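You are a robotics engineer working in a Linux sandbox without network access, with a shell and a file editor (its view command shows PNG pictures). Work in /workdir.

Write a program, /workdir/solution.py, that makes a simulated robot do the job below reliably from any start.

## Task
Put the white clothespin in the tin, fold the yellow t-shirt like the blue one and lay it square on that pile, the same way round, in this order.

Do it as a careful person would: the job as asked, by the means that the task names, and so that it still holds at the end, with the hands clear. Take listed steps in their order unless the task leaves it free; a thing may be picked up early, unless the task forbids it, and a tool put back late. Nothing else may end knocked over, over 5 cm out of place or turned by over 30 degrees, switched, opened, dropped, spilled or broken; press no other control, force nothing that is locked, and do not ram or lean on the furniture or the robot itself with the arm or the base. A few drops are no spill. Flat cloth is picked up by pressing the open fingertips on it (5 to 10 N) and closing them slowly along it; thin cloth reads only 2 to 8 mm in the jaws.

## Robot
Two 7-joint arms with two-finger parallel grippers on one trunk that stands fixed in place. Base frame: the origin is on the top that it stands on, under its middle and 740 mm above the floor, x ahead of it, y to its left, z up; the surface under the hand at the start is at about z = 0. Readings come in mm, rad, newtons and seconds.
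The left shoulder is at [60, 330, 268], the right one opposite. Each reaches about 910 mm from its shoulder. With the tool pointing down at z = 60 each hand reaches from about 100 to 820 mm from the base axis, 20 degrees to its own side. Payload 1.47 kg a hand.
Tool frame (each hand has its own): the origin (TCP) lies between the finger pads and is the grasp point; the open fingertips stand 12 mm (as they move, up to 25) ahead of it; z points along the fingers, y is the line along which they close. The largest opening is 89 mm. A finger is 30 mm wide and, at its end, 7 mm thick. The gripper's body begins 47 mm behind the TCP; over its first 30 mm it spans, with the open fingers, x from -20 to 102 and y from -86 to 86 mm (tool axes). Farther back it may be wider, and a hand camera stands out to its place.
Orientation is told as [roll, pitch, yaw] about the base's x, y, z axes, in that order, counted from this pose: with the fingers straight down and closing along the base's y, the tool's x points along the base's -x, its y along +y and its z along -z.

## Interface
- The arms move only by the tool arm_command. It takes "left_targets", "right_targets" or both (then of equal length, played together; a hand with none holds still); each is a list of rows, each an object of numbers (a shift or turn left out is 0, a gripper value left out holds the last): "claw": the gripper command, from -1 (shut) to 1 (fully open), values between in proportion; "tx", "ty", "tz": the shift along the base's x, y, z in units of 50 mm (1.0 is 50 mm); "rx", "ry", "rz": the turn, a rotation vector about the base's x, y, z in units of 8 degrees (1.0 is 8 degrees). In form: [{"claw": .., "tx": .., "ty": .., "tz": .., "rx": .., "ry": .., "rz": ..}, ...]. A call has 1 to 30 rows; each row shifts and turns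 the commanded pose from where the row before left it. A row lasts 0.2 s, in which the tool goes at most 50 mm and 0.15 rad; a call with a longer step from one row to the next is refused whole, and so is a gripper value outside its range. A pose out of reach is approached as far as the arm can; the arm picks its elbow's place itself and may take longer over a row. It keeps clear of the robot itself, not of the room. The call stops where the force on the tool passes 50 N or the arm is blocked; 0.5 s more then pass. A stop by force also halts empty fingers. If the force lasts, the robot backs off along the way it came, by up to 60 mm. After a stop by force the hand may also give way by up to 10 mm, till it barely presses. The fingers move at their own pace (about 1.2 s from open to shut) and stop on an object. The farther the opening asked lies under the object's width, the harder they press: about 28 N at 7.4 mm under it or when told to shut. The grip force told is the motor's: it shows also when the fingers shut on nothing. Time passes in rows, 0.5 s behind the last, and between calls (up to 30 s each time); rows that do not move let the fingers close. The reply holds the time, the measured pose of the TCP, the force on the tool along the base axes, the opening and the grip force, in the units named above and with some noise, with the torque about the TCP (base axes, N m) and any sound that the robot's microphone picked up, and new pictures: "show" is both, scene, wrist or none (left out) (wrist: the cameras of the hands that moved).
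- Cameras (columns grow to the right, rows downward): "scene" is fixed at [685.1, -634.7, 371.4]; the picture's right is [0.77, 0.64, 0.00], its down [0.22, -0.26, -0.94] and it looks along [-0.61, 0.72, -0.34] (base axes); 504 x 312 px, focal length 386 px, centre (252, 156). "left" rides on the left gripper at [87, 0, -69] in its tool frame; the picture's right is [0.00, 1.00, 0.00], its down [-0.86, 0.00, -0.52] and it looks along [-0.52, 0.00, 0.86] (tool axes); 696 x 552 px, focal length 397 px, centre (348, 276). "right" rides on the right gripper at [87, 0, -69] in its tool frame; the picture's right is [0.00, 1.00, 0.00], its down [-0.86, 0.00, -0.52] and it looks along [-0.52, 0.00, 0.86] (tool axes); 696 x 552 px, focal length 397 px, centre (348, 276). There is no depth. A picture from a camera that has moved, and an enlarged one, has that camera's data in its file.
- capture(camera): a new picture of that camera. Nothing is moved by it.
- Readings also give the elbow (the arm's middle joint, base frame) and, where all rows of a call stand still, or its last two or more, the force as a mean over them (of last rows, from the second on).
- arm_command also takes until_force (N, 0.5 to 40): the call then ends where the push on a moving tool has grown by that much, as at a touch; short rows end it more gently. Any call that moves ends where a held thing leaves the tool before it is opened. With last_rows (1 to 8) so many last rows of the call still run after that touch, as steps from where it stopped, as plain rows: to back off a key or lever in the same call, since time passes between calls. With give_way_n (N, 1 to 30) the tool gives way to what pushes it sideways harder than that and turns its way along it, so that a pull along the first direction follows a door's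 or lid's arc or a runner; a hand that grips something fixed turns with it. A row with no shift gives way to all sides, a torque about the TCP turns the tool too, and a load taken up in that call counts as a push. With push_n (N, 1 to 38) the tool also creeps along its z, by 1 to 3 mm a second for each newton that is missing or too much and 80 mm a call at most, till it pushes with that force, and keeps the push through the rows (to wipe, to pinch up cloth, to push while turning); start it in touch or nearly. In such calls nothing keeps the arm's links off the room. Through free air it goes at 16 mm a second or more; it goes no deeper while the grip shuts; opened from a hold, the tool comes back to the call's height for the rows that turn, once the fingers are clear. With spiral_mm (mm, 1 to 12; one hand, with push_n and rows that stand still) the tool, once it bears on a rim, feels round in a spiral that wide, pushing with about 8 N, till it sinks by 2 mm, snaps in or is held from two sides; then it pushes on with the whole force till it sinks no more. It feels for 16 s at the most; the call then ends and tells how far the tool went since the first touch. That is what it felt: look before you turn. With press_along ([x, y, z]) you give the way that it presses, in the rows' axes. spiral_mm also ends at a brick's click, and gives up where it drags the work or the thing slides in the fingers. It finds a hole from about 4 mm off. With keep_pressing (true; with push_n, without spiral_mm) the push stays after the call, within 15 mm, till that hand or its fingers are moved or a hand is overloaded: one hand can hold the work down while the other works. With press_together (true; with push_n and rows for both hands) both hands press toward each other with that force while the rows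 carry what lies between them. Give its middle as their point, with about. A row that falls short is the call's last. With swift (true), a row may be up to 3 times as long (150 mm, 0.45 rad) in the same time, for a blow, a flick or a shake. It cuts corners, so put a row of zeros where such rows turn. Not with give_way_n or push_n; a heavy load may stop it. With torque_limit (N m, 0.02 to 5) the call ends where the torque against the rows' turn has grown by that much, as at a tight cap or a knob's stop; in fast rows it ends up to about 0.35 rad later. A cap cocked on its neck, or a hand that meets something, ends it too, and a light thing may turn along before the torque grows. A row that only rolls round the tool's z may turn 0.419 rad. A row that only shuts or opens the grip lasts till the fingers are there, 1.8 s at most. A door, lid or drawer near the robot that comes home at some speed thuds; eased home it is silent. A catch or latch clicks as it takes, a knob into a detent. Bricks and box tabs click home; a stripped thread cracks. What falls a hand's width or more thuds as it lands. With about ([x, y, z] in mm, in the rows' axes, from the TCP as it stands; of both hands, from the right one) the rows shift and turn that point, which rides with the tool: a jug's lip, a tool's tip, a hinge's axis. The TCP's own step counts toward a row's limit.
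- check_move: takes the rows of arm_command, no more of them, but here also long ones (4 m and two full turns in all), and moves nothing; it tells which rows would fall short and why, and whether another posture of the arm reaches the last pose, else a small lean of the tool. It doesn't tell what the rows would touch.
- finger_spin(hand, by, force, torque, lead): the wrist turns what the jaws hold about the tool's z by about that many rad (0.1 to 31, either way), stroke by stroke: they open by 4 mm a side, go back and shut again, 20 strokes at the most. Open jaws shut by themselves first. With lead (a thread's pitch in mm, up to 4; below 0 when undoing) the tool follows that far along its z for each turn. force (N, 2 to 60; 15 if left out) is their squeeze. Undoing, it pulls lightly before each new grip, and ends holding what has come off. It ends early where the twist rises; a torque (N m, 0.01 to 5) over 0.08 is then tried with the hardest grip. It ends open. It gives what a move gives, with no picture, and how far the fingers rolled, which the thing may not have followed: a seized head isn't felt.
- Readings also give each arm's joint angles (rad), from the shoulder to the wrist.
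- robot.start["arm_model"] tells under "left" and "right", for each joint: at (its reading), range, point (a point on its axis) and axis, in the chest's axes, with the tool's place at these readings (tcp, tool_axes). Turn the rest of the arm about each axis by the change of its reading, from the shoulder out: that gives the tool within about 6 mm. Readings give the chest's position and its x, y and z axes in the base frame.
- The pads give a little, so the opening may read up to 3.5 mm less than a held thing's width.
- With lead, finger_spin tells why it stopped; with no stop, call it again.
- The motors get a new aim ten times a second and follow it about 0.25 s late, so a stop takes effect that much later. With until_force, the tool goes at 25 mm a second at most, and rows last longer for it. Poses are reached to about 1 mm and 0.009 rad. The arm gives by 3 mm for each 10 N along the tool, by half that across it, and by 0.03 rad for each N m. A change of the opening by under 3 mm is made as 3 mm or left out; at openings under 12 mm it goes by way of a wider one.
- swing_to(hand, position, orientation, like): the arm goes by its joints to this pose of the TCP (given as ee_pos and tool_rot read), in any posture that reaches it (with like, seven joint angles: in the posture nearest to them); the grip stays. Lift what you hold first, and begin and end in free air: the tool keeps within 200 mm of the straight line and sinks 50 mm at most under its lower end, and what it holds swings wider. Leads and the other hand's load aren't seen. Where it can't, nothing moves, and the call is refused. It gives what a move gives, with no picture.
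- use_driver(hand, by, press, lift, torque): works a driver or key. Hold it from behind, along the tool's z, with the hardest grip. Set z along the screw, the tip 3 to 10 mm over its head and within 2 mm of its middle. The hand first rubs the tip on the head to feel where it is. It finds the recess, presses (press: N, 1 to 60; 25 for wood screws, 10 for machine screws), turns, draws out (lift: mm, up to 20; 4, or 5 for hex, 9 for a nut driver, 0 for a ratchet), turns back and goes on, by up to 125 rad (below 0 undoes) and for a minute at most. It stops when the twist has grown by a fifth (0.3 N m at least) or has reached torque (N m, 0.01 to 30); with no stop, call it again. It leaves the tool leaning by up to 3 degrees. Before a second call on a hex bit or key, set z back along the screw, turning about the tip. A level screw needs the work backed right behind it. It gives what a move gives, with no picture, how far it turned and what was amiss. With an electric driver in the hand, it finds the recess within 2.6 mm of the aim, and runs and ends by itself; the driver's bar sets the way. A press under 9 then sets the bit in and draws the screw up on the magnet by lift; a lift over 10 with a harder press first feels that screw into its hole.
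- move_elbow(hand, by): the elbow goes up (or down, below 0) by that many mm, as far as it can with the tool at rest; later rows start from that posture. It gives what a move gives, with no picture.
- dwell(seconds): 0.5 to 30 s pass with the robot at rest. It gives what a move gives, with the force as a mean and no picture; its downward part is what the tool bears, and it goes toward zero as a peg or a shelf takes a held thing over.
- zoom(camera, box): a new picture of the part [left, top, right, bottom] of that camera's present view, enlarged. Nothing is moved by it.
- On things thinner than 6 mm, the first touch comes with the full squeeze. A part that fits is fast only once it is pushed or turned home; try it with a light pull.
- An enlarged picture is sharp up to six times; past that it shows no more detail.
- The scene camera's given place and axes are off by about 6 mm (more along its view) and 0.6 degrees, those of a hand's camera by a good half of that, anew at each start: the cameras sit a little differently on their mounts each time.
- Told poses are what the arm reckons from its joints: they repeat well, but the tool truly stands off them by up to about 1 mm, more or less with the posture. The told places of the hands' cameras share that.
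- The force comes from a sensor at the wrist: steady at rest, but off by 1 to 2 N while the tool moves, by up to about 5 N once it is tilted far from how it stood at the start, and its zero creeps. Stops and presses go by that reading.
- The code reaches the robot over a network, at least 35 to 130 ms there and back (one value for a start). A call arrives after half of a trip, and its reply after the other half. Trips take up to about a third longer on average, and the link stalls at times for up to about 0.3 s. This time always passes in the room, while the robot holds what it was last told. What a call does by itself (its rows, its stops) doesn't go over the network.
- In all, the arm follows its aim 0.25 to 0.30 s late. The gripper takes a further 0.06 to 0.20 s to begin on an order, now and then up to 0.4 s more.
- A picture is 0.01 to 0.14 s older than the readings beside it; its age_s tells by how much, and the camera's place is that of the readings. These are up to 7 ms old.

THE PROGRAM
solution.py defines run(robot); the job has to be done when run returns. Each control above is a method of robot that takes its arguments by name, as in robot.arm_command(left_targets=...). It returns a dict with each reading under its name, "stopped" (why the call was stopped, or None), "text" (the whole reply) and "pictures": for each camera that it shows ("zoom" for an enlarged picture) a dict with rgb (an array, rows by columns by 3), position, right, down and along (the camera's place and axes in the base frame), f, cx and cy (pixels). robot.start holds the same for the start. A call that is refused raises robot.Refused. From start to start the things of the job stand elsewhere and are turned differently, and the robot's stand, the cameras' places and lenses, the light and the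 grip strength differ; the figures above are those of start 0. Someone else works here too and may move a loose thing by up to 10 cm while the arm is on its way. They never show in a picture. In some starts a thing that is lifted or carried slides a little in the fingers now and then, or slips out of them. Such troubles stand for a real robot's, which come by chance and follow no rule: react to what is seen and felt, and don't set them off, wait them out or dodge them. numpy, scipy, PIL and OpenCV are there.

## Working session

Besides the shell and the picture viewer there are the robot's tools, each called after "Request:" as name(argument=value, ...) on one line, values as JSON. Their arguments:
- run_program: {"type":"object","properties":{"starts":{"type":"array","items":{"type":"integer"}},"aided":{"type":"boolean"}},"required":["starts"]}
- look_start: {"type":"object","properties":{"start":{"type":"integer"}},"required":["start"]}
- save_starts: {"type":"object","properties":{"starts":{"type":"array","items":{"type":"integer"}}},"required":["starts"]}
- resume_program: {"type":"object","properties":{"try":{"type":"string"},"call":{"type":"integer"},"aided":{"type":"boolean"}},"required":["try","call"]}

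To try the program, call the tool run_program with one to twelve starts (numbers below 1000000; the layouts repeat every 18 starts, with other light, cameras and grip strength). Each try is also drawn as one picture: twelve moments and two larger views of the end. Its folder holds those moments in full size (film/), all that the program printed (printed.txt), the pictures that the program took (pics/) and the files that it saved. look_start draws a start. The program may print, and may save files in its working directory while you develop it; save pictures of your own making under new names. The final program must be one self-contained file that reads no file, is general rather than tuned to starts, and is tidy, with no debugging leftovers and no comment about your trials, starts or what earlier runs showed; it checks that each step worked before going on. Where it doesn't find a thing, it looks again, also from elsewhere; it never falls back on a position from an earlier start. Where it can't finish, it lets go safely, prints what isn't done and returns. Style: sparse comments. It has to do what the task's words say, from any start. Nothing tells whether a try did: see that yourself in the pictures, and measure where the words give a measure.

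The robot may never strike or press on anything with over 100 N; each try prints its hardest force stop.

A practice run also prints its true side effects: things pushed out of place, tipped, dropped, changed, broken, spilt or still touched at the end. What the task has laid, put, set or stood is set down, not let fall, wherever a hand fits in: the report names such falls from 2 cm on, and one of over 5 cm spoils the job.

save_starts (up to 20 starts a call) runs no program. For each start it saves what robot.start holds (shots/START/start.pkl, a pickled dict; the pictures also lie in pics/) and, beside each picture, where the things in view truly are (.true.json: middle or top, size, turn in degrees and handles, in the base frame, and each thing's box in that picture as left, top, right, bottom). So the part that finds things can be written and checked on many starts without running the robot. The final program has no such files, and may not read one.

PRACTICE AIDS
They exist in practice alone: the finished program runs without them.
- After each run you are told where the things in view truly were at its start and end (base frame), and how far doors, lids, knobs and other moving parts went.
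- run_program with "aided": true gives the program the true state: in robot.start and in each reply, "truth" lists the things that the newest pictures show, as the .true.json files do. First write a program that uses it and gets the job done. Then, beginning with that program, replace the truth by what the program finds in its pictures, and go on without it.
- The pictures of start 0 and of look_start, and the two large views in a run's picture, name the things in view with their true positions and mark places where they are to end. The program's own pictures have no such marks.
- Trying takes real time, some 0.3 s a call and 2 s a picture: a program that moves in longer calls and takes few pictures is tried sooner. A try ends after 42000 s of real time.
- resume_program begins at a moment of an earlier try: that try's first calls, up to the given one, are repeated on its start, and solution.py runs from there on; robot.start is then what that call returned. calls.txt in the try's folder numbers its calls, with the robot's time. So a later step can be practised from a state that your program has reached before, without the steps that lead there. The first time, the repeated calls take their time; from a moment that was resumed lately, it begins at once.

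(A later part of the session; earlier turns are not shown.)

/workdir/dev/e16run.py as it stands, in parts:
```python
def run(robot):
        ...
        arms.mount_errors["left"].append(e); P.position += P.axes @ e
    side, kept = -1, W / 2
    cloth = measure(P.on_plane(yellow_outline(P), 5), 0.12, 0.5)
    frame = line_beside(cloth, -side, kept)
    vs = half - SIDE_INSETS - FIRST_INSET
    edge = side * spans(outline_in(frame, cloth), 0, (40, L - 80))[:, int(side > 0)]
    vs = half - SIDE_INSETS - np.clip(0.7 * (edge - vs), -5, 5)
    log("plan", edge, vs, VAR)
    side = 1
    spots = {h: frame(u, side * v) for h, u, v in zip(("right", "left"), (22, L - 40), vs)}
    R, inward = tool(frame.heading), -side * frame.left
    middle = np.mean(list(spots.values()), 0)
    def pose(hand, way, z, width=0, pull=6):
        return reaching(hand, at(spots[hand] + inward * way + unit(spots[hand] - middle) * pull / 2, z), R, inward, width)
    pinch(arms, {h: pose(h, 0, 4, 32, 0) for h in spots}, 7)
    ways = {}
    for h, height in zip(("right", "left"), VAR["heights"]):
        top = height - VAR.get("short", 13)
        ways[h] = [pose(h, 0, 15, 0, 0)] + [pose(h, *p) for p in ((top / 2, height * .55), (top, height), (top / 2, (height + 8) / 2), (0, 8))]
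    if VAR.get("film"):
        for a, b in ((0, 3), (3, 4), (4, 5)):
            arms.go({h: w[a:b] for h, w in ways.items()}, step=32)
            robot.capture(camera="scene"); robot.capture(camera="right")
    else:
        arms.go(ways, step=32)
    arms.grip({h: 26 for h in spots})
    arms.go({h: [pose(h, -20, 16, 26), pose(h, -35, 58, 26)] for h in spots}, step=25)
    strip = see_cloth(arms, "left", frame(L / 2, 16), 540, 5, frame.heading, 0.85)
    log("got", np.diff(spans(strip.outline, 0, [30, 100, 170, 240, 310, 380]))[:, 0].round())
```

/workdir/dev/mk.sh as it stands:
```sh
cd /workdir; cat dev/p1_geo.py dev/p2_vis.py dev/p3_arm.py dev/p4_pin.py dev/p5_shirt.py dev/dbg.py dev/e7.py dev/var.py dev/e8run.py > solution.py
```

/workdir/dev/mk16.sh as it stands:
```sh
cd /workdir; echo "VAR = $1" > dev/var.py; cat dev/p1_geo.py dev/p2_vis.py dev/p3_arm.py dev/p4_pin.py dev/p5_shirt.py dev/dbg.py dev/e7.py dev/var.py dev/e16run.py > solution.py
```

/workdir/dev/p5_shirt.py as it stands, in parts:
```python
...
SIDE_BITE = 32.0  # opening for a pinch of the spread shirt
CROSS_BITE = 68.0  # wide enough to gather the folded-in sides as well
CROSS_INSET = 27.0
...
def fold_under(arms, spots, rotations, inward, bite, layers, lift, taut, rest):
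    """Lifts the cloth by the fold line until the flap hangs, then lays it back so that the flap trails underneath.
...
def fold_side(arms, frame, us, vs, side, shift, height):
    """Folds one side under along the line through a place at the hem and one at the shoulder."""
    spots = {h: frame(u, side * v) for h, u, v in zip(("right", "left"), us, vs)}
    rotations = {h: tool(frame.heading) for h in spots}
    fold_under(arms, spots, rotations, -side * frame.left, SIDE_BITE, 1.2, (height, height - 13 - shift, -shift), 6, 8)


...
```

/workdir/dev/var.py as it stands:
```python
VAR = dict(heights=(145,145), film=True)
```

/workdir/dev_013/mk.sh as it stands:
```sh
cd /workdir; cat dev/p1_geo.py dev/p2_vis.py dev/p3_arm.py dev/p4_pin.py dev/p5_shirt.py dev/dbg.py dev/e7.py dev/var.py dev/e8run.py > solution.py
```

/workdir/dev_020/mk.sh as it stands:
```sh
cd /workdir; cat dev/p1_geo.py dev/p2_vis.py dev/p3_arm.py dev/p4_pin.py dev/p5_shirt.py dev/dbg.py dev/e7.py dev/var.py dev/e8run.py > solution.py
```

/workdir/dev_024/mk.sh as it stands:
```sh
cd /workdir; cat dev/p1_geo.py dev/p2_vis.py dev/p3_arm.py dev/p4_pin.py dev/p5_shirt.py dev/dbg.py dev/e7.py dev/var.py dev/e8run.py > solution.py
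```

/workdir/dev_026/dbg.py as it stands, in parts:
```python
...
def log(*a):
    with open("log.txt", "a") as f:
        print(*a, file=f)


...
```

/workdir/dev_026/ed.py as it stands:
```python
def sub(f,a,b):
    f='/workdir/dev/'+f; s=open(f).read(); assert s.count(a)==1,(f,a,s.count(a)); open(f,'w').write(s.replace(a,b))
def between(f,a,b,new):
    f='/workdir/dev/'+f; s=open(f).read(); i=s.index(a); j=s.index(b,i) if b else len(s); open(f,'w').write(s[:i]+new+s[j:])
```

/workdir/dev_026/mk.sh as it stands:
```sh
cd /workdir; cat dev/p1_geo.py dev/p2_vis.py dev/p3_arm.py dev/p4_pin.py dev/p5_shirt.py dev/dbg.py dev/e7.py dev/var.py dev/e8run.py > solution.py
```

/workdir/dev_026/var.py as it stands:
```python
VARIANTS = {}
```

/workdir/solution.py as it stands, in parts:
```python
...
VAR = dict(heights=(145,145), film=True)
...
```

```bash
cd /workdir; cut -c1-220 runs/034_start298/log.txt; ls runs/034_start298/pics/*.png; python3 - <<'E'
import cv2,glob,numpy as np
fs=sorted(glob.glob('/workdir/runs/034_start298/pics/*_scene.png'))[-3:]; gs=sorted(glob.glob('/workdir/runs/034_start298/pics/*_right.png'))[-3:]
l=sorted(glob.glob('/workdir/runs/034_start298/pics/*_left.png'))[-1]
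a=np.hstack([cv2.resize(cv2.imread(f),(640,396)) for f in fs]); b=np.hstack([cv2.resize(cv2.imread(f),(640,508)) for f in gs[:2]+[l]])
cv2.imwrite('/workdir/out/a.png',np.vstack([a,b]))
E
```

```text
plan [68.53327404 72.02662813] [81.16670818 85.52136031] {'heights': (145, 145), 'film': True}
98.0 w578   r [206, 180, 113] f=[-0.1, 0.0, 0.0] w=31.9 l [585, 233, 113] f=[-0.3, -0.6, 0.1] w=32.3
99.3 w588   r [204, 181, 4] f=[0.8, -0.1, -0.2] w=31.9 l [586, 233, 5] f=[0.0, -0.6, 0.5] w=32.3
100.6 w614 ['push_n']  r [204, 181, 2] f=[-0.4, -2.2, 8.7] w=32.3 l [587, 233, 2] f=[-1.6, 0.1, 7.0] w=32.3
103.3 w679 ['push_n']  r [205, 183, 2] f=[0.8, 0.1, 7.0] w=2.3 l [588, 234, 2] f=[-0.7, 0.2, 7.4] w=3.4
   pinch .
105.5 w726   r [218, 46, 140] f=[0.8, 0.0, -0.3] w=2.3 l [603, 104, 140] f=[-0.4, -0.4, -0.5] w=3.4
107.1 w762   r [211, 114, 76] f=[0.3, -0.2, 0.1] w=2.3 l [597, 169, 78] f=[-0.6, -0.5, -0.2] w=3.4
108.7 w802   r [202, 179, 8] f=[0.7, -0.2, 0.0] w=2.3 l [588, 233, 8] f=[-0.3, -0.5, 1.1] w=3.4
110.2 w836   r [202, 179, 8] f=[0.6, -0.3, -0.2] w=25.5 l [588, 233, 8] f=[0.2, -0.3, 0.1] w=25.5
111.5 w854   r [198, 214, 58] f=[0.3, -0.6, -0.3] w=25.5 l [584, 269, 58] f=[-0.1, -0.6, 0.1] w=25.5
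112.4 w856   r [239, 215, 58] f=[0.1, -0.5, -0.5] w=25.5
113.5 w858   r [240, 214, 129] f=[0.1, -0.6, 0.1] w=25.5
119.7 w870   r [351, -395, 305] f=[0.6, -0.4, 0.3] w=88.9
120.8 w874   l [584, 270, 130] f=[0.2, -0.1, -0.3] w=25.5
124.8 w881   l [388, 138, 427] f=[0.1, -0.4, -0.2] w=88.9
   see_cloth Cloth(F(197,113,8) 442x159 v -83..85)
got [149. 149. 157. 161. 163. 166.]
runs/034_start298/pics/069_left.png
runs/034_start298/pics/077_scene.png
runs/034_start298/pics/078_right.png
runs/034_start298/pics/080_scene.png
runs/034_start298/pics/081_right.png
runs/034_start298/pics/083_scene.png
runs/034_start298/pics/084_right.png
runs/034_start298/pics/094_left.png
```

View /workdir/out/a.png

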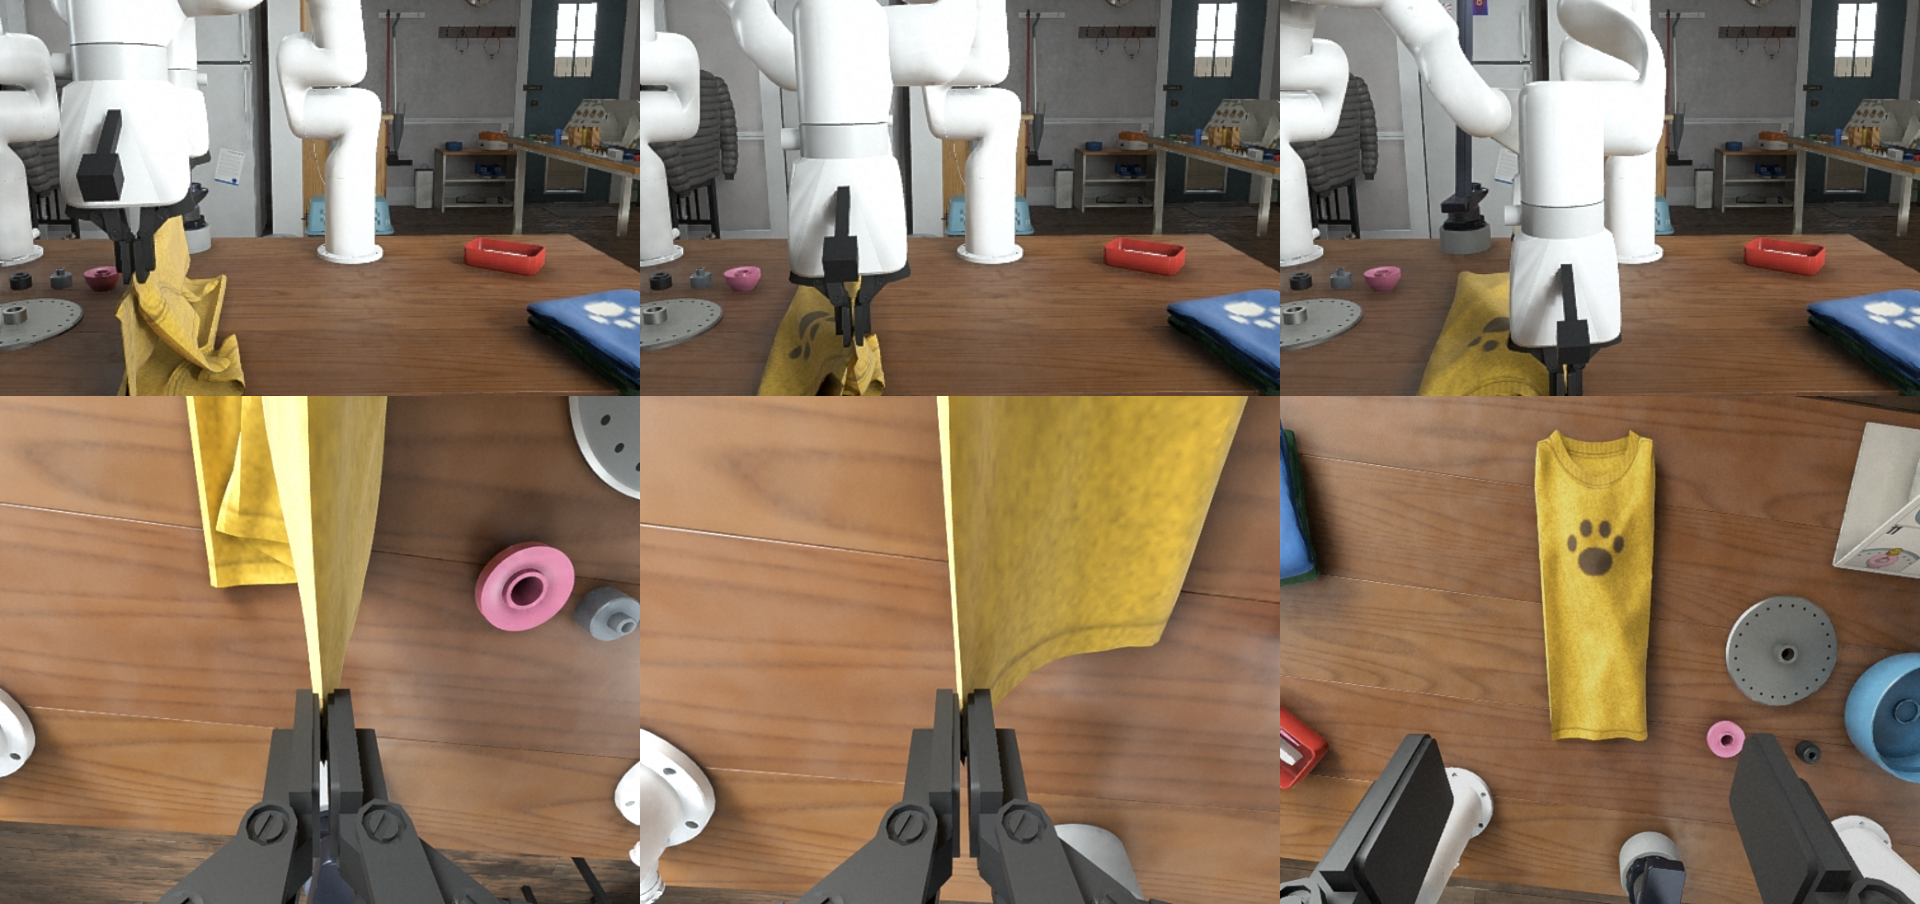

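```bash
cd /workdir && python3 - <<'E'
import glob,re,collections
rows=[]
for f in sorted(glob.glob('runs/0[12]*/log.txt')):
    L=open(f).read().split('\n'); out=[]
    for i,l in enumerate(L):
        if l.startswith('   pinch') and "['push_n']" in L[i-1]:
            m=re.findall(r'([lr]) \[[^\]]*\] f=\[[^\]]*, ([-\d.]+)\] w=([\d.]+)',L[i-1])
            out.append(''.join('%s%s '%(h,w) for h,fz,w in m).strip())
    if out: print(f[5:-8],' | '.join(out))
E
```

```text
013_start55 r4.8 l3.2 | r4.1 l4.1 | l7.7 r7.7 | l7.1
013_start56 r3.9 l3.1 | r3.9 l3.9 | l7.5 r7.3 | l9.9
013_start57 r4.5 l3.5 | r4.5 l3.8 | l8.3 r8.0 | l8.0
013_start58 r4.3 l4.0 | r4.8 l4.0 | l7.9 r7.6 | l10.3
013_start59 r4.8 l4.5 | r3.8 l3.8 | l9.0 r7.7 | l10.2
013_start61 r4.0 l4.0 | r4.4 l8.4 | l7.6 r7.6 | l10.0
013_start63 r4.1 l4.3 | r4.1 l4.8 | l7.6 r8.0 | l7.6
013_start64 r4.0 l4.0 | r4.4 l3.5 | l7.7 r7.7 | l7.9
013_start67 r3.8 l3.5 | r3.5 l3.5 | l6.3 r7.7 | l6.3 r7.7 | l6.3 r7.7 | l5.9 | l7.7
013_start71 r4.0 l3.3 | r2.6 l3.3 | l7.3 r7.6 | l7.6
020_start100 r4.4 l4.4 | r4.0 l4.0 | l7.6 r7.6 | l10.4
020_start102 r4.4 l4.4 | r3.9 l3.9 | l7.1 r8.7 | l9.2
020_start103 r4.1 l4.4 | r4.4 l4.1 | l7.5 r7.5 | l8.5
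020_start104 r3.9 l3.6 | r3.9 l3.6
020_start105 r4.0 l4.4 | r3.6 l3.6 | l7.2 r8.0 | l9.6
020_start106 r3.9 l3.6 | r3.9 l3.9 | l7.3 r7.6 | l8.4
020_start90 r4.3 l4.0 | r4.0 l4.3 | l8.8 r9.2 | l7.2
020_start93 r4.1 l4.1 | r4.1 l4.1 | l7.5 r7.2 | l8.7
020_start96 r4.1 l3.2 | r4.1 l3.5 | l7.6 r7.6 | l9.2
020_start97 r4.5 l3.1 | r4.5 l4.8 | l8.1 r8.4 | l8.4
020_start98 r3.5 l3.5 | r4.1 l3.5 | l8.1 r7.2 | l9.9
020_start99 r4.1 l4.1 | r4.8 l4.3 | l7.6 r8.0 | l7.6
021_start106 l2.8 | l5.3 | l4.5
022_start99 l4.1 | l3.2
023_start108 r4.0 l3.6 | r4.0 l4.0 | l7.6 r7.9 | l7.2
023_start109 r4.0 l4.4 | r4.0 l4.4 | l7.6 r6.8 | l6.8 | l4.0 | l4.0 | l4.0 | l4.4
023_start110 r4.5 l3.8 | r3.8 l3.8 | l8.0 r8.0 | l8.0
023_start111 r4.0 l3.6 | r4.4 l3.6 | l7.6 r6.8 | l7.6
023_start112 r4.0 l3.6 | r4.4 l4.0 | l7.2 r7.6 | l6.8
023_start113 r4.5 l4.0 | r4.5 l3.5 | l8.0 r8.5 | l7.5
023_start115 r4.0 l3.6 | r3.6 l3.6 | l7.6 r7.6 | l6.8
023_start117 r4.0 l3.6 | r4.3 l4.0 | l7.9 r7.9 | l7.2
023_start119 r4.0 l4.0 | r4.3 l4.0 | l7.6 r7.6 | l7.9
023_start122 r3.6 l4.8 | r4.0 l3.2 | l7.2 r8.1 | l8.1
023_start124 r3.9 l3.9 | r3.9 l3.9 | l8.1 r6.8 | l7.3
023_start125 r4.0 l4.4 | r4.0 l4.0 | l8.0 r8.4 | l8.7
```

```bash
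cd /workdir && python3 - <<'E'
import sys; sys.path.insert(0,'dev')
from ed import *
sub('p5_shirt.py','SIDE_BITE, 1.2, (height','SIDE_BITE, 2.9, (height')
between('e16run.py','    side = 1\n','    strip = see_cloth','''    side = 1
    if "bite" in VAR: globals()["SIDE_BITE"] = VAR["bite"]
    fold_side(arms, frame, (VAR.get("u", 22), L - 40), vs, side, 0, 145)
''')
E
sh dev/mk16.sh "dict()" && python3 -m py_compile solution.py
```

```text
(no output)
```

Request:
resume_program(try="033_start298", call=53, aided=false)

```text
start 298: the program ran to its end; ended at 138 s after 20 calls; force stops 0; side effects: none; picture: runs/035_start298/film.png
truly, at the start (base frame, mm): white clothespin middle [348.0, 58.0, 8.0], turned -2.0 degrees; tin top [138.0, 601.0, 4.0], turned -125.0 degrees; yellow t-shirt middle [416.0, 261.0, 2.0], its own corners (two of the hem, then the upper outer ends) [[166.0, 398.0, 2.0], [207.0, 67.0, 2.0], [561.0, 24.0, 3.0], [500.0, 525.0, 3.0]], the middle of its top edge [618.0, 285.0, 2.0], 100% lying open; folded blue t-shirt middle [486.0, 644.0, 31.0], turned -74.0 degrees; drinking disc middle [375.0, -143.0, 11.0], turned -90.0 degrees; spout cup middle [235.0, -78.0, 14.0], turned -90.0 degrees; folded green t-shirt middle [485.0, 652.0, 10.0], turned -77.0 degrees; red tin middle [138.0, 601.0, 18.0], turned -125.0 degrees; pump cover middle [220.0, -152.0, 15.0], turned -90.0 degrees
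truly, at the end (base frame, mm): white clothespin middle [130.0, 604.0, 12.0], turned 54.0 degrees; tin top [138.0, 601.0, 4.0], turned -125.0 degrees; yellow t-shirt middle [430.0, 149.0, 9.0], its own corners (two of the hem, then the upper outer ends) [[202.0, 118.0, 6.0], [205.0, 116.0, 1.0], [550.0, 161.0, 11.0], [532.0, 183.0, 15.0]], the middle of its top edge [623.0, 179.0, 2.0], 46% lying open; fountain bowl middle [310.0, -350.0, 30.0], turned -90.0 degrees; fountain leaflet middle [604.0, -400.0, 133.0], turned -90.0 degrees; filter holder middle [375.0, -560.0, 11.0], turned -65.0 degrees; foam sleeve middle [225.0, -563.0, 13.0], turned -90.0 degrees; pump motor middle [225.0, -215.0, 11.0], turned -90.0 degrees; drinking disc middle [375.0, -143.0, 11.0], turned -90.0 degrees; pump cover middle [220.0, -152.0, 15.0], turned -90.0 degrees; charcoal cartridge middle [225.0, -642.0, 8.0], turned -90.0 degrees
```

Request:
resume_program(try="033_start305", call=53, aided=false)

```text
start 305: the program ran to its end; ended at 126 s after 16 calls; force stops 0; side effects: none; picture: runs/036_start305/film.png
truly, at the start (base frame, mm): white clothespin middle [160.0, 77.0, 8.0], turned -104.0 degrees; tin top [179.0, 563.0, 4.0], turned -86.0 degrees; yellow t-shirt middle [416.0, 261.0, 2.0], its own corners (two of the hem, then the upper outer ends) [[166.0, 398.0, 2.0], [207.0, 67.0, 2.0], [561.0, 24.0, 3.0], [500.0, 525.0, 3.0]], the middle of its top edge [618.0, 285.0, 2.0], 100% lying open; folded blue t-shirt middle [494.0, 657.0, 31.0], turned -94.0 degrees; drinking disc middle [375.0, -143.0, 11.0], turned -90.0 degrees; red tin middle [179.0, 563.0, 18.0], turned -86.0 degrees; folded green t-shirt middle [492.0, 657.0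, 10.0], turned -96.0 degrees; spout cup middle [235.0, -78.0, 14.0], turned -90.0 degrees; pump cover middle [220.0, -152.0, 15.0], turned -90.0 degrees
truly, at the end (base frame, mm): white clothespin middle [175.0, 564.0, 12.0], turned 95.0 degrees; tin top [179.0, 563.0, 4.0], turned -86.0 degrees; yellow t-shirt middle [430.0, 147.0, 8.0], its own corners (two of the hem, then the upper outer ends) [[197.0, 135.0, 2.0], [206.0, 122.0, 1.0], [547.0, 167.0, 13.0], [536.0, 171.0, 13.0]], the middle of its top edge [625.0, 173.0, 2.0], 47% lying open; fountain bowl middle [310.0, -350.0, 30.0], turned -90.0 degrees; fountain leaflet middle [604.0, -400.0, 133.0], turned -90.0 degrees; filter holder middle [375.0, -560.0, 11.0], turned -65.0 degrees; foam sleeve middle [225.0, -563.0, 13.0], turned -90.0 degrees; pump motor middle [225.0, -215.0, 11.0], turned -90.0 degrees; drinking disc middle [375.0, -143.0, 11.0], turned -90.0 degrees; pump cover middle [220.0, -152.0, 15.0], turned -90.0 degrees; charcoal cartridge middle [225.0, -642.0, 8.0], turned -90.0 degrees
```

```bash
cd /workdir; for d in $(ls -d runs/03[5-9]*); do echo $d; grep -E "push_n|got|plan" $d/log.txt | cut -c1-200; done
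```

```text
runs/035_start298
plan [68.47971191 72.38313197] [81.20420166 85.27180762] {}
100.8 w78 ['push_n']  r [206, 182, 2] f=[-0.3, -2.1, 7.9] w=32.3 l [587, 233, 2] f=[-2.2, 0.2, 7.1] w=32.3
107.9 w270 ['push_n']  r [206, 183, 2] f=[1.2, 0.0, 6.3] w=2.7 l [587, 233, 2] f=[-1.0, 0.2, 7.3] w=3.4
115.5 w406 ['push_n']  r [205, 182, 2] f=[-0.4, -2.7, 10.1] w=40.3 l [587, 233, 1] f=[-2.1, -0.6, 8.4] w=39.9
118.6 w502 ['push_n']  r [206, 183, 2] f=[0.4, -1.6, 8.6] w=3.4 l [588, 233, 2] f=[-0.7, -0.8, 7.8] w=4.2
got [156. 155. 156. 157. 159. 162.]
runs/036_start305
plan [70.01656525 71.30370697] [76.04840432 81.94740512] {}
98.1 w708 ['push_n']  r [217, 185, 2] f=[-1.4, -1.6, 8.5] w=31.9 l [592, 233, 2] f=[-2.1, 0.2, 7.5] w=32.5
104.9 w878 ['push_n']  r [218, 186, 2] f=[0.3, 0.4, 6.1] w=3.5 l [593, 233, 2] f=[-0.2, 0.3, 6.3] w=4.1
got [155. 153. 157. 160. 164. 166.]
```

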